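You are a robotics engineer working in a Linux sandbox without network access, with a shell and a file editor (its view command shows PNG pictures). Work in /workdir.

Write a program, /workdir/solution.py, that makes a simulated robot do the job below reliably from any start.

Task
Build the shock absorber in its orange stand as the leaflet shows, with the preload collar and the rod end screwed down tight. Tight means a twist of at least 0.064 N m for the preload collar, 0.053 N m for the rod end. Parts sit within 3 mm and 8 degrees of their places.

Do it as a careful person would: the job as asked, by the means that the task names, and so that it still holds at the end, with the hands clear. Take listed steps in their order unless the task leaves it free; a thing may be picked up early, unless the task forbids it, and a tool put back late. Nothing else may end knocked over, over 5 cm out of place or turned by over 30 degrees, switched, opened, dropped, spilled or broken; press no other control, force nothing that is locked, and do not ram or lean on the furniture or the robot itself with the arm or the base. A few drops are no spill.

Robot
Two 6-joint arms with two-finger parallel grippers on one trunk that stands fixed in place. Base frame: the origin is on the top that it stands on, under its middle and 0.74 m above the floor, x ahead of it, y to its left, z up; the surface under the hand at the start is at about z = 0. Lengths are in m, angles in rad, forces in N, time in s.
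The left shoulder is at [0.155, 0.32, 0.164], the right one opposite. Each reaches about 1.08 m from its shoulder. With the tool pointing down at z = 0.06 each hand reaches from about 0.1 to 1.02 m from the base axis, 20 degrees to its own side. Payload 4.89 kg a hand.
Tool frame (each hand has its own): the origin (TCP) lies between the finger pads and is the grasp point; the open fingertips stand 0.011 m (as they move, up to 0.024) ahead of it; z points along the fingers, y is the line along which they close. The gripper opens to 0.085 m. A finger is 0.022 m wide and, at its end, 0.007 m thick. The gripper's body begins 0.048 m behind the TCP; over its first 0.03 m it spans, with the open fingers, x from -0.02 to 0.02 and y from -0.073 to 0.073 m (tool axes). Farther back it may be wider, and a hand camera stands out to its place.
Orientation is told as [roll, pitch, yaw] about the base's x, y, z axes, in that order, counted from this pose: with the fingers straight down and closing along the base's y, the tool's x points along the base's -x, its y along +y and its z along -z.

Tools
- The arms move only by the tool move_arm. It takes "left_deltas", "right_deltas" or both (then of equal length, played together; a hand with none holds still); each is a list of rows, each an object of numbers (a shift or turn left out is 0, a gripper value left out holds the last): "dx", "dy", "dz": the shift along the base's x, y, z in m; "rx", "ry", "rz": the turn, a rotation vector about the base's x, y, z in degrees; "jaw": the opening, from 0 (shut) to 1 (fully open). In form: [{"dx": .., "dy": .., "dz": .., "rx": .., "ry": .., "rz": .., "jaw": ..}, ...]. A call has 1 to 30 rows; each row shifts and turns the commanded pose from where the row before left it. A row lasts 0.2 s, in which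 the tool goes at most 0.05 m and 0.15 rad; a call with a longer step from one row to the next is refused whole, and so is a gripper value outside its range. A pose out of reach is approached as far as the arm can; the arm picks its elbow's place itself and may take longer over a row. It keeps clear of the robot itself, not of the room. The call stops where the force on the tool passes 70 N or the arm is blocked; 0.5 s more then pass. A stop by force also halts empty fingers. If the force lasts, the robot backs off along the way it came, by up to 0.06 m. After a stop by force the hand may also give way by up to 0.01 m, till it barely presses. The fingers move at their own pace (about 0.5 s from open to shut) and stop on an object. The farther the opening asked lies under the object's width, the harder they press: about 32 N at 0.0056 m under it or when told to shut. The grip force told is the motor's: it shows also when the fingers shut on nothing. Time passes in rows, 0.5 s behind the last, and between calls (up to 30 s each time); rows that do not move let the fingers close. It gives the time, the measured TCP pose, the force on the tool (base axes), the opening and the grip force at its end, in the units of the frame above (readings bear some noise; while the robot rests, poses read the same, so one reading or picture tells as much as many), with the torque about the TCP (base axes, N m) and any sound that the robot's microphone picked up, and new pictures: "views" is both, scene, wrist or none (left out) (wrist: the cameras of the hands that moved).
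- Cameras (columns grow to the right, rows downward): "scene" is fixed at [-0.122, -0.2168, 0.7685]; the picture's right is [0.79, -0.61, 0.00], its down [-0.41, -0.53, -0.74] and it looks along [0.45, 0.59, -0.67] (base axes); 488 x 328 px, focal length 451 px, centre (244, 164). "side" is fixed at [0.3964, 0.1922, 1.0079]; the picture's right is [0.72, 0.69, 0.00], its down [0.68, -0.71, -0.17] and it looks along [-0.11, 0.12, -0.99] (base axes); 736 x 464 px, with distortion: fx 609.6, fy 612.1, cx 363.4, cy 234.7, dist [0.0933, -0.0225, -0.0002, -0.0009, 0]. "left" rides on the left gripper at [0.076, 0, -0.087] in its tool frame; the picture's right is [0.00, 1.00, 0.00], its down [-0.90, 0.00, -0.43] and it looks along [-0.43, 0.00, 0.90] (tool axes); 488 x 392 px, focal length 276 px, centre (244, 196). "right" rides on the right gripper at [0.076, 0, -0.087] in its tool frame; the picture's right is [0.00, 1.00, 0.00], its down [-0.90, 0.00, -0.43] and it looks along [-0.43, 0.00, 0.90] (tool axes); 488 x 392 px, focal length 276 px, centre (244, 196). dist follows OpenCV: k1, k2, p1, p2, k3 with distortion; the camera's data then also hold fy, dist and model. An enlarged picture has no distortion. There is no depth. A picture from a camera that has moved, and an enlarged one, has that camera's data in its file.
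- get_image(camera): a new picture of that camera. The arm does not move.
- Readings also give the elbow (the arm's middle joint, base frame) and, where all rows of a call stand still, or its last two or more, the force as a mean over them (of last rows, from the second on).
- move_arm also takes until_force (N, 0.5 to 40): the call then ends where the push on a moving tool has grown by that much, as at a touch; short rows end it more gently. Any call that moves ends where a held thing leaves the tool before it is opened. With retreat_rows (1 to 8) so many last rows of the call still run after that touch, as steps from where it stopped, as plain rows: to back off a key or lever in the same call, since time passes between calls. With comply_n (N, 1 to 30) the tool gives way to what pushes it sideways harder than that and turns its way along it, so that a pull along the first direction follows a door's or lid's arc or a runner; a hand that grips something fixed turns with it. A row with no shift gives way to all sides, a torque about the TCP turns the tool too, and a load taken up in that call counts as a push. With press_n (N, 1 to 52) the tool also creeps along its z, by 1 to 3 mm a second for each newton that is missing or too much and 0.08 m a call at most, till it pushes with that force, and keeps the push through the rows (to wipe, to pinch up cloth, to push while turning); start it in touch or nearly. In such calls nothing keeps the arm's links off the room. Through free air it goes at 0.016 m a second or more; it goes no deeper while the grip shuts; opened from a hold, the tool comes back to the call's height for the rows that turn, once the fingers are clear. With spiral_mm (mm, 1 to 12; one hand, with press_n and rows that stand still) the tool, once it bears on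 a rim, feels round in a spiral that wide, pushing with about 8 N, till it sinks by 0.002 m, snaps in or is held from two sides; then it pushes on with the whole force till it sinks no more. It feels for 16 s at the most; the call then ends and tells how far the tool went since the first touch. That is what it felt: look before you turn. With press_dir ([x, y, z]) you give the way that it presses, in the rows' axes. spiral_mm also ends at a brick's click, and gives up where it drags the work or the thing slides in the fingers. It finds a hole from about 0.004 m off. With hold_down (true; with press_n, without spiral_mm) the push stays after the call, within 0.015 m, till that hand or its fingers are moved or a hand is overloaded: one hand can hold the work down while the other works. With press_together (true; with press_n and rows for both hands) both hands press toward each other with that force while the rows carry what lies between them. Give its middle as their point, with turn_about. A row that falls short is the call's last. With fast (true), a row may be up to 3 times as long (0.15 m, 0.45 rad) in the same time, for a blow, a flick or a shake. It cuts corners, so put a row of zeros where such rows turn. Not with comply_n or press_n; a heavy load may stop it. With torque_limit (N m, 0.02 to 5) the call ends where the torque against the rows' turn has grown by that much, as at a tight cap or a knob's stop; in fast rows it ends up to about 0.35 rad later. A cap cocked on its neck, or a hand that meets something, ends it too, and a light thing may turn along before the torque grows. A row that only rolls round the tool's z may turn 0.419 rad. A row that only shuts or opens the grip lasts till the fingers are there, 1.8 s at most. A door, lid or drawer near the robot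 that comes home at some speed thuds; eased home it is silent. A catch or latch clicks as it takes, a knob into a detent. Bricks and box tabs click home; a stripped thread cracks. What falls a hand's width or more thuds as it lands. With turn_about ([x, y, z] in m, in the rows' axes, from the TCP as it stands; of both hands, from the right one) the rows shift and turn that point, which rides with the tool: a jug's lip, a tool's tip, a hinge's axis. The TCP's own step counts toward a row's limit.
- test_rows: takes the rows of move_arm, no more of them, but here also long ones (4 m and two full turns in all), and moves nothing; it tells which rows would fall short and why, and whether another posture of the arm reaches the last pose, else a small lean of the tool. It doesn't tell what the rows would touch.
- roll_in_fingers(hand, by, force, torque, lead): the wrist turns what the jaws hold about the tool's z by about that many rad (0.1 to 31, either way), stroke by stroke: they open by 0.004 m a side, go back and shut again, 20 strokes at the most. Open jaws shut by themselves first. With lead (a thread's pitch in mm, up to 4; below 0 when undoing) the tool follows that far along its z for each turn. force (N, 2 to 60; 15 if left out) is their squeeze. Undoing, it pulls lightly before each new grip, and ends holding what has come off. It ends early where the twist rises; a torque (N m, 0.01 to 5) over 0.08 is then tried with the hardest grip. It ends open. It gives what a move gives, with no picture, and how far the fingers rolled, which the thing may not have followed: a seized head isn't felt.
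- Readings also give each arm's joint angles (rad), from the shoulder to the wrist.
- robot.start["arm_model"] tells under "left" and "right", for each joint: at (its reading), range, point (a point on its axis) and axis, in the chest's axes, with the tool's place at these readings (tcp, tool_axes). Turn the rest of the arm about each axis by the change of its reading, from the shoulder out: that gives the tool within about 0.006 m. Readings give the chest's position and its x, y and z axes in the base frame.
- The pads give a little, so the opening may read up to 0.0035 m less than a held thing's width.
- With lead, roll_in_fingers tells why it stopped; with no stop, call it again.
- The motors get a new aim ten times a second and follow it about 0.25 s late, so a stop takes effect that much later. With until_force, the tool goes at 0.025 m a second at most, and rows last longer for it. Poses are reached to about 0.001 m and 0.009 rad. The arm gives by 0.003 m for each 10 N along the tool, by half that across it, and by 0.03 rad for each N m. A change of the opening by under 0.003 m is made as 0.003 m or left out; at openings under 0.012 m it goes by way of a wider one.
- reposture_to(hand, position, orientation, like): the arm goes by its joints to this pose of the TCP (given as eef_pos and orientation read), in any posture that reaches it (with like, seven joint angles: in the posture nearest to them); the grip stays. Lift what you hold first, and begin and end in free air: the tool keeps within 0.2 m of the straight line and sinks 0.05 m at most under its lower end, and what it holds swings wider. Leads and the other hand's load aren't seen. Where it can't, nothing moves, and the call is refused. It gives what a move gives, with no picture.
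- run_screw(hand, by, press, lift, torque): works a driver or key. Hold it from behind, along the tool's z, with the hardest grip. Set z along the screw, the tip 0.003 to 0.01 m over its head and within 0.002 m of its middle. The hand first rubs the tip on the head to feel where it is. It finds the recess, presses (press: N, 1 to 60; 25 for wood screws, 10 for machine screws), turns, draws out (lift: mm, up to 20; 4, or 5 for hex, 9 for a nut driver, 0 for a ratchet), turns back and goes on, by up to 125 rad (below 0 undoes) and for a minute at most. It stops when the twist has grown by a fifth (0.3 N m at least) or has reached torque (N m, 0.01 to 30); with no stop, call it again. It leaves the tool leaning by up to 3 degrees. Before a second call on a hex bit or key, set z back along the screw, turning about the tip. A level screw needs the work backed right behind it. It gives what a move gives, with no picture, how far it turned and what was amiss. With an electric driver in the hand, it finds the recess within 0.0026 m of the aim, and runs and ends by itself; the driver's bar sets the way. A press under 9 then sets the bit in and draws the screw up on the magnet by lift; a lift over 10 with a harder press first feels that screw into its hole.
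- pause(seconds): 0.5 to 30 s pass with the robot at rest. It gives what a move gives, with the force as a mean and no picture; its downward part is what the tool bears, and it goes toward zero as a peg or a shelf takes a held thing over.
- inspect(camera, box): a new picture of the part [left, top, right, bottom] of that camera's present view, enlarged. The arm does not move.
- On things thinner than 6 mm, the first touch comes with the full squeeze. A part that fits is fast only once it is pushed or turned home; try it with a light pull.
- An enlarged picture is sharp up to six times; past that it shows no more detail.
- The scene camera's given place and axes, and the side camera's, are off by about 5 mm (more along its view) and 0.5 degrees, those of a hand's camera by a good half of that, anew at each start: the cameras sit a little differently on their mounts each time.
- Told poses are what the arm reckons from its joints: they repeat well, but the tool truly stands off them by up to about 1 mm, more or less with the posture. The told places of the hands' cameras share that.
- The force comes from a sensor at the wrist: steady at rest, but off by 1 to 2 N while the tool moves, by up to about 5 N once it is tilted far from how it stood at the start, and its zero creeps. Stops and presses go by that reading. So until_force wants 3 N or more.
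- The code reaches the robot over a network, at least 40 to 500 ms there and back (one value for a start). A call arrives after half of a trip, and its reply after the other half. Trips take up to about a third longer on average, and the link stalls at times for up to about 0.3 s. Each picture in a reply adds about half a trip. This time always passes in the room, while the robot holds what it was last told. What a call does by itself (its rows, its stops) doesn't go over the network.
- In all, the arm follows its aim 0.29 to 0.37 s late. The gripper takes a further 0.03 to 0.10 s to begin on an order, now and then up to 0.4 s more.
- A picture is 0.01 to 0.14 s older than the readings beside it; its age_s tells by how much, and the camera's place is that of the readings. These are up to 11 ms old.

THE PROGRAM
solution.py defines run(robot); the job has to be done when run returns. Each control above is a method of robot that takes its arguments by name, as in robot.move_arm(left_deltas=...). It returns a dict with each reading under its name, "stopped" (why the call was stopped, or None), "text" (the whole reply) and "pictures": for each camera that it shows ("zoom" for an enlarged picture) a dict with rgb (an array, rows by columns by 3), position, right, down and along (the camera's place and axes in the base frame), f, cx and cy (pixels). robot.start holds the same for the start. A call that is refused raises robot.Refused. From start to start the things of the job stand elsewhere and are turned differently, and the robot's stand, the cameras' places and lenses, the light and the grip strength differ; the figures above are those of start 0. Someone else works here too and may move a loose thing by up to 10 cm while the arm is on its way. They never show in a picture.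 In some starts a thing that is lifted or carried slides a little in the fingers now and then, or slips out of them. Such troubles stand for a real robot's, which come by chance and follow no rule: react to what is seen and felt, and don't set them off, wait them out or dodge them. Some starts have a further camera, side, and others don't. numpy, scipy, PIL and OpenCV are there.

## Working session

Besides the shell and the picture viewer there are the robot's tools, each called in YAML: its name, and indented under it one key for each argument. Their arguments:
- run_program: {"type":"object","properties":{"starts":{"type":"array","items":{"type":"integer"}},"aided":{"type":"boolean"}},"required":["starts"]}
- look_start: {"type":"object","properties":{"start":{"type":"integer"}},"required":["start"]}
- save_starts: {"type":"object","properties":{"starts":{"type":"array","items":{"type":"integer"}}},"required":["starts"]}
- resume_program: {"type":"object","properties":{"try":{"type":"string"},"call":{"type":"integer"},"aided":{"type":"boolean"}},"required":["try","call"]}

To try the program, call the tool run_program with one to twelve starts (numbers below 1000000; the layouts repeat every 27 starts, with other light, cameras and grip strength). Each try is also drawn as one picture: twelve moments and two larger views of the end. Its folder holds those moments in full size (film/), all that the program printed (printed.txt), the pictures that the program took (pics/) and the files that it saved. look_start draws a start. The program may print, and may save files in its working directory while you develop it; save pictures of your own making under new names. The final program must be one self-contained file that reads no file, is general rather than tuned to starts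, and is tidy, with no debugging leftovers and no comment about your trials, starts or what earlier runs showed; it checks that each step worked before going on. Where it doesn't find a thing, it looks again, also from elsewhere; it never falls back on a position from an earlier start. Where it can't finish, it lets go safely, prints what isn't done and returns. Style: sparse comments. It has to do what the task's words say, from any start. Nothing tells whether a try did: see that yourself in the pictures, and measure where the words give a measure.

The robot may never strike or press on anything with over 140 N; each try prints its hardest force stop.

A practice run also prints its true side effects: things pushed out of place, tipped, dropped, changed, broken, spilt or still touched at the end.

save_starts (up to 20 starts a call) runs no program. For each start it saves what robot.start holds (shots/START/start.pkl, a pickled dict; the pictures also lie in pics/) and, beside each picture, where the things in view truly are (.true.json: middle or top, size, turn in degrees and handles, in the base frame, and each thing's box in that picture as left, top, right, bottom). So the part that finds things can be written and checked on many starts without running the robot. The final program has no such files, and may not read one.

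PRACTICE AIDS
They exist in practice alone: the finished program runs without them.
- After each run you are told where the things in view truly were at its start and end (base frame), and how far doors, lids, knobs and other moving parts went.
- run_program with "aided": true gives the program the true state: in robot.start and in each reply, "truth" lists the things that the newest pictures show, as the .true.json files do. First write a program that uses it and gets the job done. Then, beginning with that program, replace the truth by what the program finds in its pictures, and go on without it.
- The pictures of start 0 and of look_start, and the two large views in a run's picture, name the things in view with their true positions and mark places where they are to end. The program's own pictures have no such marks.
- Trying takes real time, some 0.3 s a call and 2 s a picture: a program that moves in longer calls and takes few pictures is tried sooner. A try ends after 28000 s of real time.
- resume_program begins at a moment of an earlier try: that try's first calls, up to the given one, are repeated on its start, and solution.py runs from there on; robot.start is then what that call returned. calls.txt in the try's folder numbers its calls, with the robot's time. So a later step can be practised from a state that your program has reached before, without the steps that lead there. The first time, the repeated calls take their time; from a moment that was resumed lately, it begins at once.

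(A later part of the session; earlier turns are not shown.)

```bash
cd /workdir; ls; ls dev runs; cat dev/core.py
```

```text
__pycache__
dev
feas.py
last.sh
lay.py
m.png
m2.png
mk.sh
mont.py
pics
runs
shots
solution.py
start0
summ.py
summ.txt
dev:
core.py
e1.py
e10.py
e11.py
e12.py
e13.py
e14.py
e15.py
e2.py
e3.py
e4.py
e5.py
e6.py
e7.py
e8.py
e9.py
kin0.py
meas.py
tri.py
xarm.py
xw.py

runs:
003_start0
004_start18
005_start18
006_start18
007_start18
008_start18
009_start18
010_start18
011_start18
012_start0
012_start18
013_start18
014_start18
015_start18
016_start18
017_start18
018_start18
019_start18
020_start18
021_start18
"""Builds the shock absorber in its stand with one working arm and its hand camera."""
import cv2
import numpy as np
from scipy import ndimage, optimize
from scipy.spatial.transform import Rotation

UP = np.array([0.0, 0.0, 1.0])
TOOL_DOWN = np.diag([-1.0, 1.0, -1.0])
SIGN = {'left': 1.0, 'right': -1.0}
JOINTS = [0, 1, 3, 4, 5, 6]
Q_LOW = np.array([-2.93, -1.62, 0.22, -1.1, 0.22, -2.93])
Q_HIGH = np.array([2.93, 1.9, 2.8, 4.7, 2.92, 2.93])
Q_PARK = np.array([1.57, -0.65, 1.6, 0.95, 1.571, 0.0])
Q_WEIGHT = np.array([1.0, 1.0, 0.8, 0.4, 0.4, 0.2])
MAX_JAW = 0.085
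rad = np.radians


class Trouble(Exception):
    """A step did not work."""


def unit(v):
    return v / np.linalg.norm(v, axis=-1, keepdims=True)


def level(angle):
    return np.array([np.cos(angle), np.sin(angle), 0.0])


def wrap(angle):
    return (angle + np.pi) % (2 * np.pi) - np.pi


def turn(rotvec):
    return Rotation.from_rotvec(rotvec).as_matrix()


def rotvec(R):
    return Rotation.from_matrix(R).as_rotvec()


def tool_axes(heading, tilt):
    """Fingers down, then tilted to point along the heading; a positive tilt raises the camera."""
    h = level(heading)
    x, z = np.cos(tilt) * h + np.sin(tilt) * UP, np.sin(tilt) * h - np.cos(tilt) * UP
    return np.column_stack([x, np.cross(z, x), z])


# ---------------------------------------------------------------- kinematics

def shoulder(side):
    return np.array([0.06, SIGN[side] * 0.42, 0.164])


def links(side, Q):
    """Joint places and axes for an array of postures."""
    s, q = SIGN[side], np.atleast_2d(Q).T[..., None]
    zero = 0 * q[0]
    out = np.hstack([np.cos(q[0]), -s * np.sin(q[0]), zero])
    inward = np.hstack([-np.sin(q[0]), -s * np.cos(q[0]), zero])

    def lean(a):
        return np.sin(a) * out + np.cos(a) * UP

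    upper, fore, pitch = lean(q[1]), lean(q[1] + q[2]), q[1] + q[2] - q[3]
    elbow = shoulder(side) + 0.425 * upper
    wrist = elbow + 0.392 * fore
    neck = lean(pitch + np.pi / 2)
    z = -lean(pitch) * np.sin(q[4]) + inward * np.cos(q[4])
    x = -np.cos(q[5]) * neck + s * np.sin(q[5]) * np.cross(z, neck)
    return dict(out=out, inward=inward, upper=upper, fore=fore, elbow=elbow, wrist=wrist, neck=neck,
                tcp=wrist + 0.134 * inward + 0.1 * neck + 0.242 * z, R=np.stack([x, np.cross(z, x), z], -1))


def forward(side, q):
    k = links(side, q)
    return k['tcp'][0], k['R'][0]


def inverse(side, p, R):
    """The elbow-up posture for a tool pose, or None."""
    s, z = SIGN[side], R[:, 2]
    w = p - 0.242 * z - shoulder(side)
    reach = np.hypot(w[0], w[1])
    if reach < 0.165:
        return None
    a = np.arctan2(w[1], w[0]) + s * np.arcsin(0.134 / reach)
    out, inward = level(a), level(a - s * np.pi / 2)
    pitch = np.arctan2(-z @ out, -z[2])
    neck = np.cos(pitch) * out - np.sin(pitch) * UP
    u, v = w @ out - 0.1 * np.cos(pitch), w[2] + 0.1 * np.sin(pitch)
    c = (u * u + v * v - 0.425 ** 2 - 0.392 ** 2) / (2 * 0.425 * 0.392)
    if abs(c) > 1:
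        return None
    bend = np.arccos(c)
    lift = np.arctan2(u, v) - np.arctan2(0.392 * np.sin(bend), 0.425 + 0.392 * c)
    roll = np.arctan2(s * R[:, 0] @ np.cross(z, neck), -R[:, 0] @ neck)
    q = np.array([wrap(-s * a), lift, bend, lift + bend - pitch, np.arccos(z @ inward), roll])
    return q if np.all(q > Q_LOW) and np.all(q < Q_HIGH) else None


def finger_tip(jaw):
    """How far the fingertips stand ahead of the TCP."""
    return np.sqrt(0.0575 ** 2 - (jaw / 2 - 0.0066) ** 2) - 0.0339


def hand_balls(jaw):
    """Balls (x, y, z, radius) that cover the hand, in the tool frame; the fingertips come first."""
    tip, half, balls = finger_tip(jaw), jaw / 2, []
    for s in (-1, 1):
        balls += [(x, s * (half + 0.0035), tip - z, 0.0038) for x in (-0.008, -0.003, 0.003, 0.008)
                  for z in (0.003, 0.008, 0.014)]
    for s in (-1, 1):
        balls += [(x, s * (half + 0.0068), tip - z, 0.0072) for x in (-0.0045, 0.0045)
                  for z in (0.013, 0.02, 0.027, 0.034)]
        knuckle, outer = np.array([half + 0.008, tip - 0.046]), np.array([half + 0.027, tip - 0.05])
        crank = np.array([0.054 + 0.4 * min(half, 0.026), -0.062 - 0.5 * half])
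        for a, b, x in ((knuckle, np.array([0.013, -0.075]), 0.011), (outer, crank, 0.006)):
            balls += [(u, s * y, z, 0.0105) for y, z in np.linspace(a, b, 4) for u in (-x, x)]
        balls += [(0, s * 0.02, -0.07, 0.024), (0, s * 0.035, -0.085, 0.022)]
        balls += [(-0.044, s * 0.007, z, 0.018) for z in (-0.094, -0.111)]
    balls += [(0, 0, -0.07, 0.025), (0.081, 0, -0.098, 0.02), (0.06, 0, -0.108, 0.009), (0.045, 0, -0.114, 0.009)]
    balls += [(0, 0, z, 0.044) for z in (-0.115, -0.145, -0.18)]
    return np.array(balls)


FINGERTIP_BALLS = 24
HAND_BULK = np.array([(0, 0, 0.005, 0.03), (0, 0.04, -0.02, 0.035), (0, -0.04, -0.02, 0.035), (0, 0.04, -0.07, 0.035),
                      (0, -0.04, -0.07, 0.035), (0.081, 0, -0.098, 0.022), (-0.044, 0, -0.102, 0.028),
                      (0, 0, -0.12, 0.045), (0, 0, -0.18, 0.045), (0, 0, -0.242, 0.052)])


def arm_rods(side, k):
    """The arm's links as (from, to, radius), shoulder first."""
    s, i = shoulder(side), k['inward']
    neck = k['wrist'] + 0.134 * i
    head = neck + 0.1 * k['neck']
    return [(s + 0 * i, s + 0.155 * i, 0.067), (s + 0.138 * i, k['elbow'] + 0.138 * i, 0.054),
            (k['elbow'] + 0.01 * i, k['elbow'] + 0.155 * i, 0.064),
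            (k['elbow'] + 0.007 * i, k['wrist'] + 0.007 * i, 0.045), (k['wrist'] - 0.015 * i, neck, 0.047),
            (neck - 0.02 * k['neck'], head, 0.047), (head - 0.02 * k['R'][..., 2], head + 0.06 * k['R'][..., 2], 0.047)]


def in_base(k, points):
    return k['tcp'][:, None] + np.einsum('nij,mj->nmi', k['R'], points)


# ---------------------------------------------------------------- solids, as distance functions

def rod(a, b, radius):
    a, b = np.asarray(a, float), np.asarray(b, float)
    ab = b - a

    def distance(P):
        t = np.clip(((P - a) * ab).sum(-1) / ((ab * ab).sum(-1) + 1e-12), 0, 1)
        return np.linalg.norm(P - a - t[..., None] * ab, axis=-1) - radius
    return distance


def post(at, radius, top):
    def distance(P):
        side, over = np.hypot(P[..., 0] - at[0], P[..., 1] - at[1]) - radius, P[..., 2] - top
        return np.hypot(np.maximum(side, 0), np.maximum(over, 0)) + np.minimum(np.maximum(side, over), 0)
    return distance


def block(at, yaw, half_x, half_y, top):
    axes = np.array([level(yaw), level(yaw + np.pi / 2), UP])

    def distance(P):
        d = np.abs((P - [at[0], at[1], 0]) @ axes.T) - [half_x, half_y, top]
        return np.linalg.norm(np.maximum(d, 0), axis=-1) + np.minimum(d.max(-1), 0)
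    return distance


def easel(a, b):
    """A leaflet that leans back from its foot line a-b, away from the robot."""
    along = unit(b - a)
    back = np.array([along[1], -along[0], 0.0]) * np.sign(along[1])
    face = -0.887 * back + 0.462 * UP

    def distance(P):
        d = P - (a + b) / 2
        return np.maximum.reduce([d @ face, d[..., 2] - 0.268, np.abs(d @ along) - np.linalg.norm(b - a) / 2])
    return distance


def trunk(side):
    return post(shoulder(side), 0.066, 0.235), post(shoulder(side), 0.076, 0.03)


MAST = [post((-0.008, 0), 0.055, 0.1), block((-0.022, 0), 0, 0.093, 0.03, 0.125),
        rod((-0.008, 0, 0.11), (-0.165, 0, 0.8), 0.024), rod((-0.17, 0, 0.8), (-0.17, 0, 0.95), 0.1)]


class Space:
    """What one hand, with a given opening and load, has to keep clear of."""

    def __init__(self, side, jaw, solids, robot_solids, load=None):
        self.side, self.solids, self.robot_solids = side, solids, robot_solids
        self.hand = hand_balls(jaw)
        if load is not None:
            self.hand = np.vstack([self.hand, load])

    def room(self, Q, tips=0.012, hand=0.012, floor=0.012):
        """Distance to spare beyond the margins, for each posture."""
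        k = links(self.side, Q)
        rods = arm_rods(self.side, k)
        arm = np.concatenate([np.linspace(a, b, n, axis=1) for (a, b, _), n in zip(rods, (4, 9, 4, 10, 4, 4, 3))], 1)
        arm_r = np.repeat([r for _, _, r in rods], (4, 9, 4, 10, 4, 4, 3))
        P = np.concatenate([in_base(k, self.hand[:, :3]), arm], 1)
        size = np.r_[self.hand[:, 3], arm_r]
        margin = np.r_[np.full(len(self.hand), hand), np.full(len(arm_r), 0.015)]
        margin[:FINGERTIP_BALLS] = tips
        room = np.minimum.reduce([s(P) for s in self.solids]) - margin
        margin[:FINGERTIP_BALLS] = floor
        room = (np.minimum(room, P[..., 2] - margin) - size).min(1)

        bulk = in_base(k, HAND_BULK[:, :3])
        P, size = np.concatenate([bulk, arm], 1), np.r_[HAND_BULK[:, 3], arm_r]
        room = np.minimum(room, (np.minimum.reduce([s(P) for s in self.robot_solids]) - size).min(1) - 0.012)

        P, size = np.concatenate([bulk, arm[:, -11:]], 1), np.r_[HAND_BULK[:, 3], arm_r[-11:]]
        own = list(trunk(self.side)) + [rod(a[:, None], b[:, None], r) for a, b, r in rods[:2]]
        room = np.minimum(room, (np.minimum.reduce([s(P) for s in own]) - size).min(1) - 0.012)
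        fore = rod(rods[3][0][:, None], rods[3][1][:, None], rods[3][2])
        return np.minimum(room, (fore(bulk[:, :-1]) - HAND_BULK[:-1, 3]).min(1) - 0.008)

    def room_along(self, poses, **margins):
        """The least room over a run of tool poses; -1 where the arm cannot follow them."""
        Q = []
        for p, R in poses:
            Q.append(inverse(self.side, p, R))
            if Q[-1] is None or len(Q) > 1 and np.abs(Q[-1] - Q[-2]).max() > 1.0:
                return -1.0
        return self.room(np.array(Q), **margins).min()

    def passes(self, a, b, slack):
        Q = np.linspace(a, b, int(np.abs((b - a) * Q_WEIGHT).sum() / 0.02) + 2)
        k = links(self.side, Q)
        head = ((k['wrist'] + 0.1 * k['neck'] - shoulder(self.side)) * k['out']).sum(1)
        if np.abs(head).min() < 0.07 or head.min() * head.max() < 0:
            return False
        return self.room(Q[::5]).min() > slack and self.room(Q).min() > slack

    def path(self, a, b, tries=250):
        """Postures from a to b with straight, free joint moves between them, or None."""
        slack = min(0.0, self.room(np.array([a, b])).min() - 0.001)
        if self.passes(a, b, slack):
            return [a, b]
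        ends = [forward(self.side, q) for q in (a, b)]
        for height in (0.1, 0.16, 0.22, 0.3, 0.4):
            way = [inverse(self.side, np.r_[p[:2], max(p[2], height)], R) for p, R in ends]
            way = [a] + [q for q in way if q is not None] + [b]
            if all(self.passes(u, v, slack) for u, v in zip(way, way[1:])):
                return self.shorten(way, slack)
        rng = np.random.default_rng(0)
        trees = [[(a, [a])], [(b, [b])]]
        for n in range(tries):
            mine, other = trees[n % 2], trees[1 - n % 2]
            aim = np.clip(a + (b - a) * rng.random() + rng.normal(0, 0.5, 6), Q_LOW, Q_HIGH)
            q, way = min(mine, key=lambda t: np.abs((t[0] - aim) * Q_WEIGHT).sum())
            aim = q + (aim - q) * min(1, rng.uniform(0.2, 1.0) / np.abs((aim - q) * Q_WEIGHT).sum())
            if not self.passes(q, aim, slack):
                continue
            mine.append((aim, way + [aim]))
            q, rest = min(other, key=lambda t: np.abs((t[0] - aim) * Q_WEIGHT).sum())
            if self.passes(aim, q, slack):
                way = way + [aim] + rest[::-1]
                return self.shorten(way[::-1] if n % 2 else way, slack)
        return None

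    def shorten(self, way, slack):
        out, i = [way[0]], 0
        while i < len(way) - 1:
            i = next(j for j in range(len(way) - 1, i, -1) if j == i + 1 or self.passes(way[i], way[j], slack))
            out.append(way[i])
        return out
```

```bash
cd /workdir; cat dev/xarm.py dev/xw.py; cat mk.sh last.sh lay.py mont.py
```

```text
import pickle
from PIL import Image
np.set_printoptions(precision=4, suppress=True, linewidth=200)
CAM_AT = np.array([0.076, 0.0, -0.087])
TILT=rad(38.6)
def save(name, c):
    Image.fromarray(c['rgb']).save(name + '.png')
    pickle.dump(c, open(name + '.pkl', 'wb'))
def project(c, P):
    d = np.asarray(P, float) - c['position']
    z = d @ c['along']
    return np.stack([c['cx'] + c['f'] * (d @ c['right']) / z, c['cy'] + c['f'] * (d @ c['down']) / z], -1)
class Arm:
    def __init__(s, robot, side):
        s.robot, s.side = robot, side
        s.take(robot.start); s.cp,s.cR=s.p,s.R
    def take(s, r):
        k = s.side; s.r = r
        s.p = np.array(r[k + '_eef_pos'])
        s.R = Rotation.from_euler('xyz', r[k + '_orientation']).as_matrix() @ TOOL_DOWN
        s.q = np.array(r[k + '_joint angles'])[JOINTS]
        s.F = np.array(r.get(k + '_mean force',r[k + '_contact_force'])); s.M = np.array(r[k + '_moment'])
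        s.w = r[k + '_grip_width']; s.g = r[k + '_grasp_force']
        return r
    def note(s):
        return [x for x in s.r['text'].split('\n') if not x.startswith(('left_','right_','chest','t:','left joints','right joints'))]
    def show(s,tag=''):
        print(tag,'t',s.r['t'],'p',s.p,'F',s.F,'M',s.M,'w',s.w,'g',s.g,s.r['stopped'] or '',s.note() or '')
    def rows(s, poses, jaw=None):
        out, p, R = [], s.cp, s.cR
        for p2, R2 in poses:
            d, w = np.round(p2 - p, 4), np.round(np.degrees(rotvec(R2 @ R.T)), 2)
            out.append(dict(zip(('dx', 'dy', 'dz', 'rx', 'ry', 'rz'), map(float, np.r_[d, w]))))
            p, R = p + d, turn(rad(w)) @ R
        if jaw is not None: out[0]['jaw'] = float(jaw/MAX_JAW)
        return out
    def play(s, rows, **kw):
        for i in range(0, len(rows), 30):
            r = s.take(s.robot.move_arm(**{s.side + '_deltas': rows[i:i + 30]}, **kw))
            for x in rows[i:i+30]:
                s.cp=s.cp+[x.get(k,0) for k in ('dx','dy','dz')]; s.cR=turn(rad([x.get(k,0) for k in ('rx','ry','rz')]))@s.cR
            if r['stopped'] or 'out of reach' in r['text']:
                s.cp,s.cR=s.p,s.R
                if 'until_force' not in kw and 'torque_limit' not in kw: s.show('STOP')
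                break
        return r
    def line(s, p, R=None, step=0.02, jaw=None, **kw):
        R = s.cR if R is None else R
        p = np.array(p, float); w = rotvec(R @ s.cR.T)
        n = int(max(np.linalg.norm(p - s.cp) / step, np.linalg.norm(w) / 0.12)) + 1
        return s.play(s.rows([(s.cp + (p - s.cp) * t, turn(w * t) @ s.cR) for t in np.arange(1, n + 1) / n], jaw), **kw)
    def follow(s, way, jaw=None):
        poses=[]
        for a,b in zip(way,way[1:]):
            k=links(s.side,np.linspace(a,b,41))
            n=int(max(np.linalg.norm(np.diff(k['tcp'],axis=0),axis=1).max()*40/.042, max(np.linalg.norm(rotvec(u@v.T)) for u,v in zip(k['R'],k['R'][1:]))*40/.13))+1
            k=links(s.side,np.linspace(a,b,n+1)[1:]); poses+=list(zip(k['tcp'],k['R']))
        return s.play(s.rows(poses,jaw))
    def go(s,sp,p,R,jaw=None):
        q=inverse(s.side,np.array(p,float),R)
        s.follow(sp.path(s.q,q),jaw)
    def jaw(s, w):
        return s.play([{'jaw': float(w / MAX_JAW)}])
    def cam(a):
        al = np.array([-0.43, 0, 0.903]); dn = np.array([-0.903, 0, -0.43])
        return dict(position=a.p + a.R @ CAM_AT, right=a.R[:, 1], down=a.R @ dn, along=a.R @ al, f=276., cx=244., cy=196.)
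    def zoom(a, P, k=6.0):
        u, v = project(a.cam(), P)
        w, h = 244 / k, 196 / k
        u = np.clip(u, w, 488 - w); v = np.clip(v, h, 392 - h)
        return a.robot.inspect(camera=a.side, box=[float(x) for x in (u - w, v - h, u + w, v + h)])['pictures']['zoom']
def body_solids(side,q):
    k=links(side,q)
    return [rod(a[0],b[0],r) for a,b,r in arm_rods(side,k)]+list(trunk(side))+MAST+[rod(k['tcp'][0],k['tcp'][0]-.2*k['R'][0][:,2],.09)]
def corner(w): return np.array([-.011,0,finger_tip(w)])
SZ={'short spring':(.0135,.018),'long spring':(.0135,.046),'preload collar':(.015,.0125),'spring coupler':(.014,.013),'bump stop':(.0065,.013),'spring seat':(.014,.012),'rod end':(.013,.012)}
S=np.array([.3,-.13,0])
def truth(r): return {t['name']:t for t in r.get('truth',[])}
def tshow(r,*names):
    for n,t in truth(r).items():
        if n in names: print('   truth',n,t['centre'],'yaw',t['yaw'],'tilt',t['tilt'],t['foot_top_z'])
def base_solids():
    return [block(S,0,.031,.038,.007),block(S,0,.02,.02,.037),post(S,.012,.092),post(S,.002,.135),easel(np.array([.51,-.17,0]),np.array([.53,.26,0])),easel(np.array([.52,-.6,0]),np.array([.52,-1.1,0])),block(S+[1.4,0,0],0,1,3,.2),block(S+[.06,-.19,0],0,.02,.02,.017)]
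def swing(A,P,ang,step=.12,dz=0,**kw):
    n=int(abs(ang)/step)+1
    poses=[(P+turn(UP*ang*t)@(A.cp-P)+UP*dz*t,turn(UP*ang*t)@A.cR) for t in np.arange(1,n+1)/n]
    return A.play(A.rows(poses),**kw)
def heading(A): return np.arctan2(A.R[1,0],A.R[0,0])
T0={'bump stop':[.33,.047,0],'long spring':[.451,-.238,0],'preload collar':[.281,-.256,0],'rod end':[.393,-.149,0],'short spring':[.194,.008,0],'spring coupler':[.198,-.14,0],'spring seat':[.335,-.404,0]}
T0={k:np.array(v) for k,v in T0.items()}
ORDER=['preload collar','short spring','spring coupler','bump stop','long spring','spring seat','rod end']
GRIP={'preload collar':.001,'short spring':.003,'spring coupler':.001,'bump stop':.001,'long spring':.018,'spring seat':.001}
def space(L,Rr,name,jaw):
    i=ORDER.index(name)
    return Space('left',jaw,base_solids()+[post(T0[n],*SZ[n]) for n in ORDER[i+1:]]+[post(S,.015,[.04,.052,.066,.076,.105,.118,.13][i])],body_solids('right',Rr.q))
def rep(L,name,held,tag,n=3):
    L.play([{}]*n,views='wrist'); t=truth(L.r); c=t.get(name); b=t.get('shock body')
    print('%-6s'%tag,'at',L.p+L.R@held,'cmd %.4f'%(L.cp+L.R@held)[2],'h %.0f'%np.degrees(heading(L)),'F',L.F.round(1),'Mz %.2f'%(L.M+np.cross(L.p-S,L.F))[2],'w',L.w,'|',c and (c['centre'],c['yaw'],c['tilt'],c['foot_top_z']),'body',b and (b['centre'],b['yaw'],b['tilt']),L.note() or '')
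def pick(L,Rr,name):
    d=2*SZ[name][0]; sp=space(L,Rr,name,d+.01); P=T0[name]
    best=[]
    for h in range(-180,180,10):
        R=tool_axes(rad(h),TILT); p=P+[0,0,GRIP[name]]-R@corner(d)
        a=sp.room_along([(p+z*UP,R) for z in (0,.01,.02,.03,.05)],tips=.001,hand=.003,floor=-.01)
        if a>0.003: best.append((abs(wrap(rad(h+130))),h))
    R=tool_axes(rad(min(best)[1]),TILT); p=P+[0,0,GRIP[name]]-R@corner(d)
    tag=name.split()[-1]+name[0]
    L.go(sp,p+[0,0,.05],R,jaw=d+.01)
    L.line(p+[0,0,.006]); L.line(p,step=.002,until_force=4); L.play([{}]*2)
    save(tag+'_low',L.zoom(P,5))
    held=L.R.T@(P-L.p)
    L.jaw(d-.008); rep(L,name,held,'grip')
    L.line(L.cp+[0,0,.05]); rep(L,name,held,'lift'); save(tag+'_held',L.zoom(L.p+L.R@held,5))
    R=tool_axes(rad(-130),TILT)
    L.line(L.cp+[0,0,.1]); L.go(sp,S+[0,0,.15]-R@held,R)
    L.line(S+[0,0,.14]-R@held,R); rep(L,name,held,'over'); save(tag+'_over',L.zoom(L.p+L.R@held,5))
    return held,tag
def lower(L,name,held,zs,f=4):
    for z in zs:
        r=L.line(S+[0,0,z]-L.cR@held,step=.002,until_force=f); rep(L,name,held,'%.3f%s'%(z,'!' if r['stopped'] else ''))
        if r['stopped']: break
def where(L,name):
    L.play([{}],views='both'); c=truth(L.r).get(name)
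    return c and np.array([*c['centre'][:2],c['centre'][2]-c['size'][2]/2])
def pick2(L,Rr,name):
    d=2*SZ[name][0]
    for attempt in range(6):
        sp=space(L,Rr,name,d+.01); P=T0[name]
        best=[]
        for h in range(-180,180,10):
            R=tool_axes(rad(h),TILT); p=P+[0,0,GRIP[name]]-R@corner(d)
            a=sp.room_along([(p+z*UP,R) for z in (0,.01,.02,.03,.05)],tips=.001,hand=.003,floor=-.01)
            if a>0.003: best.append((abs(wrap(rad(h+130))),h))
        R=tool_axes(rad(min(best)[1]),TILT); p=P+[0,0,GRIP[name]]-R@corner(d)
        L.go(sp,p+[0,0,.06],R,jaw=d+.01)
        W=where(L,name); print(name,'seen',W,truth(L.r)[name]['tilt'],'t',L.r['t'])
        if np.linalg.norm((W-P)[:2])>.0008: T0[name]=W*[1,1,0]; continue
        L.line(p+[0,0,.006]); L.line(p,step=.002,until_force=4); L.play([{}]*2)
        held=L.R.T@(P-L.p)
        L.jaw(d-.008); rep(L,name,held,'grip')
        R=tool_axes(rad(-130),TILT)
        L.line(L.cp+[0,0,.15]); L.go(sp,S+[0,0,.15]-R@held,R)
        L.line(S+[0,0,.14]-R@held,R); rep(L,name,held,'over')
        if L.w<d-.004: T0[name]=where(L,name)*[1,1,0]; continue
        W=where(L,name)
        if np.linalg.norm(W-L.p-L.R@held)>.002: held=L.R.T@(W-L.p); print('slid',held); L.line(S+[0,0,.14]-R@held,R)
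        return held,name.split()[-1]+name[0]
#!/bin/bash
cd /workdir/dev; cat core.py xarm.py xw.py $1 > ../solution.py; python3 -m py_compile ../solution.py
#!/bin/bash
ls -d /workdir/runs/* | tail -${1:-1} | head -1
import json,glob,os,numpy as np,cv2
def layout(s):
    th={}
    for s2 in (s,s+27,s+54):
        for f in glob.glob(f'shots/{s2}/pics/*.true.json'):
            for t in json.load(open(f))['things']:
                n=t['name']
                if n=='leaflet' and abs(t['yaw']+90)<.1 and t['centre'][0] in(0.619,0.569) and t['centre'][1]<-0.3: n='leaflet2'
                th[n]=t
    return th
COL={'short spring':(0,220,220),'long spring':(255,80,0),'preload collar':(0,0,255),'spring coupler':(255,255,255),'bump stop':(0,200,0),'spring seat':(0,0,0),'rod end':(255,0,255)}
if __name__=='__main__':
    S=400; W,H=int(1.2*S),int(.72*S)
    M=np.full((H*7,W*4,3),120,np.uint8)
    for s in range(27):
        th=layout(s); im=np.full((H,W,3),120,np.uint8)
        P=lambda x,y:(int((0.65-y)*S),int((0.66-x)*S))
        def box(c,sx,sy,yaw,col):
            a=np.radians(yaw);u=np.array([np.cos(a),np.sin(a)]);v=np.array([-u[1],u[0]])
            cv2.polylines(im,[np.array([P(*(np.array(c[:2])+i*sx/2*u+j*sy/2*v)) for i,j in((1,1),(1,-1),(-1,-1),(-1,1))])],True,col,1)
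        for y in(.42,-.42): cv2.circle(im,P(.06,y),int(.075*S),(200,200,200),1)
        cv2.circle(im,P(0,0),int(.05*S),(50,50,50),1)
        for n,t in th.items():
            if n in COL: cv2.circle(im,P(*t['centre'][:2]),int(t['size'][0]/2*S)+1,COL[n],-1)
            elif n=='shock body': box(t['centre'],.062,.076,0,(0,128,255))
            else: box(t['centre'],t['size'][0],t['size'][1],t['yaw'],(0,128,255) if 'peg' in n else (220,220,220))
        if 'rod end' in th:
            t=th['rod end'];a=np.radians(t['yaw']);c=np.array(t['centre'][:2])
        cv2.putText(im,str(s),(5,20),0,.7,(255,255,255),2); cv2.rectangle(im,(0,0),(W,H),(0,0,0),1)
        M[(s//4)*H:(s//4+1)*H,(s%4)*W:(s%4+1)*W]=im
    cv2.imwrite('m.png',M)
import sys
from PIL import Image
# usage: mont.py out cols scale files...   (suffix @180 rotates)
out,cols,sc=sys.argv[1],int(sys.argv[2]),float(sys.argv[3])
ims=[]
for f in sys.argv[4:]:
    rot=0
    if '@' in f: f,rot=f.split('@'); rot=int(rot)
    im=Image.open(f).convert('RGB').rotate(rot,expand=True)
    ims.append(im.resize((int(im.width*sc),int(im.height*sc)),Image.LANCZOS))
w=max(i.width for i in ims);h=max(i.height for i in ims)
M=Image.new('RGB',(w*cols,h*((len(ims)+cols-1)//cols)))
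for k,i in enumerate(ims): M.paste(i,((k%cols)*w,(k//cols)*h))
M.save(out)
```

```bash
cd /workdir; cat dev/e9.py dev/e15.py; cat feas.py; cat summ.txt | head -60; ls runs/014_start18 runs/014_start18/pics | head -80
```

```text
def run(robot):
    L,Rr=Arm(robot,'left'),Arm(robot,'right')
    Rr.follow(Space('right',.085,base_solids(),body_solids('left',L.q)).path(Rr.q,Q_PARK))
    name='preload collar'
    held,tag=pick2(L,Rr,name)
    lower(L,name,held,(.09,.05,.04))
    z=.044
    for k in range(9):
        swing(L,S,rad(-180),dz=-.0005 if z>.0401 else 0); z=max(z-.0005,.04); rep(L,name,held,'turn')
        L.jaw(.038); rep(L,name,held,'open')
        swing(L,S,rad(180),step=.14); L.line(S+[0,0,z]-L.cR@held)
        if k<8: L.jaw(.022)
    L.line(L.cp+[0,0,.11]); rep(L,name,held,'up'); save(tag+'_done',L.zoom(S+[0,0,.09],5))
    for name,zs in (('short spring',(.09,.06,.04)),('spring coupler',(.09,.07,.055)),('bump stop',(.13,.12,.1,.085)),('long spring',(.11,.08,.06)),('spring seat',(.13,.12,.105))):
        print(name)
        held,tag=pick2(L,Rr,name)
        lower(L,name,held,zs)
        save(tag+'_end',L.zoom(L.p+L.R@held,4))
        L.jaw(2*SZ[name][0]+.01); rep(L,name,held,'open')
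        L.line(S+[0,0,.15]-L.cR@held); rep(L,name,held,'up'); save(tag+'_done',L.zoom(S+[0,0,.09],5))
def run(robot):
    L,Rr=Arm(robot,'left'),Arm(robot,'right')
    L.line(L.cp+[0,0,.03])
    name='rod end'
    sp=Space('left',.02,base_solids()+[post(S,.015,.13)],body_solids('right',Rr.q))
    d=level(rad(119)); P=T0[name]
    mouth=P+.0135*d+[0,0,.0057]
    R=tool_axes(rad(119),rad(50)); p=P+.005*d+[0,0,.001]-R@corner(.0096)
    room=sp.room_along([(p+z*UP,R) for z in (0,.01,.02,.03,.05)],tips=.001,hand=.001,floor=-.01); print(room); assert room>-.005
    L.go(sp,p+[0,0,.04],R,jaw=.02); print(where(L,name))
    L.line(p+[0,0,.006]); L.line(p,step=.002,until_force=4); L.play([{}]*2)
    held=L.R.T@(mouth-L.p)
    L.jaw(0); rep(L,name,held,'grip')
    L.line(L.cp+[0,0,.05]); assert L.w>.005
    R=tool_axes(rad(0),rad(-45))
    L.go(sp,S+[0,0,.17]-R@held,R)
    L.line(S+[0,0,.14]-R@held,R); rep(L,name,held,'over')
    c=np.array(truth(L.r)[name]['centre']); held=held+L.R.T@((c-L.p-L.R@held)*[1,1,0]); L.line(S+[0,0,.14]-R@held,R); rep(L,name,held,'over')
    lower(L,name,held,(.134,.12))
    assert L.w>.005; L.jaw(.02); rep(L,name,held,'open')
    L.line(L.cp-.05*L.R[:,2]); rep(L,name,held,'away')
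    held=np.array([0,0,.0236])
    sp=Space('left',.02,base_solids()+[post(S,.015,.13),post(S,.006,.16)],body_solids('right',Rr.q))
    R=tool_axes(rad(-90),0)
    L.line(L.cp+[0,0,.03])
    L.go(sp,S+[0,0,.18]-R@held,R,jaw=.022); print(L.q)
    L.line(S+[0,0,.15]-R@held,R,step=.003,until_force=4); rep(L,name,held,'down')
    def r2(tag):
        m=L.M[2]; L.play([{}]*2,views='wrist'); t=truth(L.r); c=t[name]; b=t.get('shock body')
        print(tag,'h %.0f'%np.degrees(heading(L)),'M',m,L.M[2],'Fz',L.F[2],'w',L.w,c['yaw'],c['foot_top_z'],b and b['yaw'],L.note() or '')
    for k in range(13):
        L.jaw(0)
        if k<11: swing(L,S,rad(-180),step=.3,dz=-.00035); r2(k)
        else:
            for i in range(9):
                swing(L,S,rad(-20),step=.1,dz=-.00035/9); r2((k,i))
                if L.M[2]>.15: return
        L.jaw(.022)
        swing(L,S,rad(180),step=.4)
import sys,time; sys.path.insert(0,'dev')
from core import *
from lay import layout
SZ={'short spring':(.0135,.018),'long spring':(.0135,.046),'preload collar':(.015,.0125),'spring coupler':(.014,.013),'bump stop':(.0065,.013),'spring seat':(.014,.012),'rod end':(.013,.012)}
ORDER=['preload collar','short spring','spring coupler','bump stop','long spring','spring seat']
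TOP=[.04,.052,.066,.076,.105,.118,.13]
def world(s):
    th=layout(s)
    if 'shock body' in th: S=np.array(th['shock body']['centre'])*[1,1,0]
    else: S=np.array(th['peg stand']['centre'])*[1,1,0]+[-.06,.19,0]
    base=[block(S,0,.031,.038,.007),block(S,0,.02,.02,.037),post(S,.012,.092),post(S,.002,.135),block(S+[.06,-.19,0],0,.02,.02,.017),
      block(S+[1.4,0,0],0,1,3,.2),block(S+[1.45,0,0],0,1,3,2),block(S+[0,-.83,0],0,.12,.48,.05),easel(S+[.22,-.48,0],S+[.22,-.9,0])]
    L=th.get('leaflet',dict(centre=S+[.31,.1,0],yaw=-90))
    a=rad(L['yaw']); c=np.array(L['centre'])*[1,1,0]-.0965*level(a+np.pi/2)
    base.append(easel(c-.21*level(a),c+.21*level(a)))
    return th,S,base
def parked(side):
    k=links(side,Q_PARK)
    return [rod(a[0],b[0],r) for a,b,r in arm_rods(side,k)]+list(trunk(side))+MAST+[rod(k['tcp'][0],k['tcp'][0]-.2*k['R'][0][:,2],.09)]
TILT=rad(38.6)
if __name__=='__main__':
  for s in range(27):
    th,S,base=world(s)
    print('==',s,S)
    for i,n in enumerate(ORDER):
        if n not in th: continue
        P=np.array(th[n]['centre'])*[1,1,0]
        sol=base+[post(th[m]['centre'],*SZ[m]) for m in ORDER[i+1:]+['rod end'] if m in th]+[post(S,.015,TOP[i])]
        line='   %-15s'%n
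        for side in SIGN:
            jaw=2*SZ[n][0]+.008
            sp=Space(side,jaw,sol,parked('left' if side=='right' else 'right'))
            o=''
            for h in range(-180,180,10):
                R=tool_axes(rad(h),TILT); p=P+[0,0,.001 if n!='long spring' else .02]-R@[-.011,0,finger_tip(jaw-.008)]
                r=sp.room_along([(p+z*UP,R) for z in (0,.01,.02,.03,.05)],tips=.001,hand=.003,floor=-.01)
                o+='#' if r>0 else '.' if r==-1 else 'x'
            line+=' '+side[0]+':'+o
        far='left' if S[1]<0 else 'right'
        if '#' not in line.split(far[0]+':')[-1][:36]: print(line,'NONE' if '#' not in line else '')
== 0 ['scene', 'right', 'left', 'side'] [0.4322, 0.5884, 0.2948] [0.3829, 0.0641, 0.3296] [0.0, 0.0, 0.0] [0.0001, -0.0, 0.1642]
   bearing rack     [0.205, -0.13, 0.009] [0.122, 0.08, 0.017] -90.0 0 [0.0, 0.017]
   bump stop        [0.159, 0.261, 0.007] [0.013, 0.013, 0.013] -45.0 0 [0.0, 0.013]
   gearbox cover    [0.325, -0.128, 0.016] [0.144, 0.058, 0.033] -87.0 0 [0.0, 0.033]
   leaflet          [0.545, 0.451, 0.133] [0.42, 0.193, 0.265] -84.0 0 [0.0, 0.265]
   long spring      [0.368, 0.243, 0.023] [0.027, 0.027, 0.046] 59.0 0 [0.0, 0.046]
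   peg stand        [0.31, 0.13, 0.009] [0.04, 0.04, 0.017] -90.0 0 [0.0, 0.017]
   preload collar   [0.2, 0.343, 0.006] [0.03, 0.03, 0.012] -35.0 0 [0.0, 0.013]
   rod end          [0.389, 0.289, 0.005] [0.012, 0.01, 0.027] 120.0 95 [-0.002, 0.011]
   shock body       [0.25, 0.32, 0.075] [0.024, 0.024, 0.121] -90.0 0 [0.014, 0.135]
   short spring     [0.317, 0.192, 0.009] [0.027, 0.027, 0.018] -175.0 0 [0.0, 0.018]
   spring coupler   [0.089, 0.308, 0.007] [0.028, 0.028, 0.013] 67.0 0 [0.0, 0.013]
   spring seat      [0.329, 0.316, 0.006] [0.028, 0.028, 0.012] -58.0 0 [0.0, 0.012]
== 1 ['scene', 'right', 'left', 'side'] [0.4668, 0.5078, 0.365] [0.3848, 0.0532, 0.2961] [0.0, 0.0, 0.0] [-0.0, 0.0, 0.1641]
   bearing rack     [0.205, -0.18, 0.009] [0.122, 0.08, 0.017] -90.0 0 [0.0, 0.017]
   bump stop        [0.094, 0.249, 0.007] [0.013, 0.013, 0.013] -74.0 0 [0.0, 0.013]
   gearbox cover    [0.325, -0.178, 0.016] [0.144, 0.058, 0.033] -87.0 0 [0.0, 0.033]
   leaflet          [0.53, 0.405, 0.133] [0.42, 0.193, 0.265] -89.0 0 [0.0, 0.265]
   long spring      [0.376, 0.332, 0.023] [0.027, 0.027, 0.046] 156.0 0 [0.0, 0.046]
   peg stand        [0.31, 0.08, 0.009] [0.04, 0.04, 0.017] -90.0 0 [0.0, 0.017]
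   preload collar   [0.245, 0.111, 0.006] [0.03, 0.03, 0.012] 142.0 0 [0.0, 0.013]
   rod end          [0.306, 0.353, 0.005] [0.012, 0.01, 0.027] 64.0 95 [-0.002, 0.011]
   shock body       [0.25, 0.27, 0.075] [0.024, 0.024, 0.121] -90.0 0 [0.014, 0.135]
   short spring     [0.204, 0.198, 0.009] [0.027, 0.027, 0.018] -9.0 0 [0.0, 0.018]
   spring coupler   [0.191, 0.343, 0.007] [0.028, 0.028, 0.013] 35.0 0 [0.0, 0.013]
   spring seat      [0.172, 0.046, 0.006] [0.028, 0.028, 0.012] -1.0 0 [0.0, 0.012]
== 2 ['scene', 'right', 'left', 'side'] [0.5537, -0.0894, 0.29] [0.4515, -0.5789, 0.2998] [0.0, 0.0, 0.0] [0.0001, -0.0, 0.1639]
   bearing rack     [0.255, -0.58, 0.009] [0.122, 0.08, 0.017] -90.0 0 [0.0, 0.017]
   bump stop        [0.243, -0.208, 0.007] [0.013, 0.013, 0.013] 27.0 0 [0.0, 0.013]
   gearbox cover    [0.375, -0.578, 0.016] [0.144, 0.058, 0.033] -87.0 0 [0.0, 0.033]
   leaflet          [0.595, -0.08, 0.133] [0.42, 0.193, 0.265] -98.0 0 [0.0, 0.265]
   leaflet          [0.619, -0.82, 0.133] [0.42, 0.193, 0.265] -90.0 0 [0.0, 0.265]
   long spring      [0.261, 0.084, 0.023] [0.027, 0.027, 0.046] 160.0 0 [0.0, 0.046]
   peg stand        [0.36, -0.32, 0.009] [0.04, 0.04, 0.017] -90.0 0 [0.0, 0.017]
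   preload collar   [0.358, -0.157, 0.006] [0.03, 0.03, 0.012] -23.0 0 [0.0, 0.013]
   rod end          [0.306, -0.282, 0.005] [0.012, 0.01, 0.027] -32.0 95 [-0.002, 0.011]
   shock body       [0.3, -0.13, 0.075] [0.024, 0.024, 0.121] -90.0 0 [0.014, 0.135]
   short spring     [0.412, -0.295, 0.009] [0.027, 0.027, 0.018] -180.0 0 [0.0, 0.018]
   spring coupler   [0.21, -0.1, 0.007] [0.028, 0.028, 0.013] 160.0 0 [0.0, 0.013]
   spring seat      [0.094, -0.065, 0.006] [0.028, 0.028, 0.012] 105.0 0 [0.0, 0.012]
== 3 ['scene', 'right', 'left', 'side'] [0.2787, 0.7595, 0.3755] [0.467, 0.0871, 0.3318] [0.0, 0.002, -0.002] [0.0, -0.0, 0.1638]
   bump stop        [0.271, 0.219, 0.007] [0.013, 0.013, 0.013] 48.0 0 [0.0, 0.013]
   gearbox cover    [0.375, -0.178, 0.016] [0.144, 0.058, 0.033] -87.0 0 [0.0, 0.033]
   long spring      [0.186, 0.126, 0.023] [0.027, 0.027, 0.046] -132.0 0 [0.0, 0.046]
   peg stand        [0.36, 0.08, 0.009] [0.04, 0.04, 0.017] -90.0 0 [0.0, 0.017]
   preload collar   [0.297, 0.474, 0.006] [0.03, 0.03, 0.012] -66.0 0 [0.0, 0.013]
   rod end          [0.256, 0.35, 0.005] [0.012, 0.01, 0.027] 48.0 95 [-0.002, 0.011]
   shock body       [0.3, 0.27, 0.075] [0.024, 0.024, 0.121] -90.0 0 [0.014, 0.135]
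   short spring     [0.374, 0.23, 0.009] [0.027, 0.027, 0.018] -121.0 0 [0.0, 0.018]
   spring coupler   [0.452, 0.263, 0.007] [0.028, 0.028, 0.013] 108.0 0 [0.0, 0.013]
   spring seat      [0.415, 0.083, 0.006] [0.028, 0.028, 0.012] 102.0 0 [0.0, 0.012]
== 4 ['scene', 'right', 'left', 'side'] [0.5599, 0.0338, 0.3402] [0.5752, -0.4531, 0.3921] [0.0, 0.0, 0.0] [-0.0, 0.0, 0.1641]
   bump stop        [0.32, 0.027, 0.007] [0.013, 0.013, 0.013] 12.0 0 [0.0, 0.013]
   gearbox cover    [0.375, -0.478, 0.016] [0.144, 0.058, 0.033] -87.0 0 [0.0, 0.033]
   leaflet          [0.619, -0.72, 0.133] [0.42, 0.193, 0.265] -90.0 0 [0.0, 0.265]
   leaflet          [0.627, 0.112, 0.133] [0.42, 0.193, 0.265] -90.0 0 [0.0, 0.265]
   long spring      [0.454, -0.064, 0.023] [0.027, 0.027, 0.046] 18.0 0 [0.0, 0.046]
   preload collar   [0.23, -0.006, 0.006] [0.03, 0.03, 0.012] 78.0 0 [0.0, 0.013]
   rod end          [0.214, -0.117, 0.005] [0.012, 0.01, 0.027] -66.0 95 [-0.002, 0.011]
   shock body       [0.3, -0.03, 0.075] [0.024, 0.024, 0.121] -90.0 0 [0.014, 0.135]
runs/014_start18:
calls.txt
collarp_done.pkl
collarp_done.png
couplers_done.pkl
couplers_done.png
couplers_end.pkl
couplers_end.png
film
film.png
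pics
printed.txt
seats_done.pkl
seats_done.png
seats_end.pkl
seats_end.png
solution.py
springl_done.pkl
springl_done.png
springl_end.pkl
springl_end.png
springs_done.pkl
springs_done.png
springs_end.pkl
springs_end.png
stopb_done.pkl
stopb_done.png
stopb_end.pkl
stopb_end.png

runs/014_start18/pics:
000_left.json
000_left.png
000_right.json
000_right.png
000_scene.json
000_scene.png
000_side.json
000_side.png
004_left.json
004_left.png
004_scene.json
004_scene.png
010_left.json
010_left.png
015_left.json
015_left.png
016_left.json
016_left.png
016_scene.json
016_scene.png
019_left.json
019_left.png
022_left.json
022_left.png
024_left.json
024_left.png
027_left.json
027_left.png
029_left.json
029_left.png
036_left.json
036_left.png
038_left.json
038_left.png
045_left.json
045_left.png
047_left.json
047_left.png
054_left.json
054_left.png
056_left.json
056_left.png
063_left.json
063_left.png
065_left.json
065_left.png
072_left.json
072_left.png
074_left.json
```

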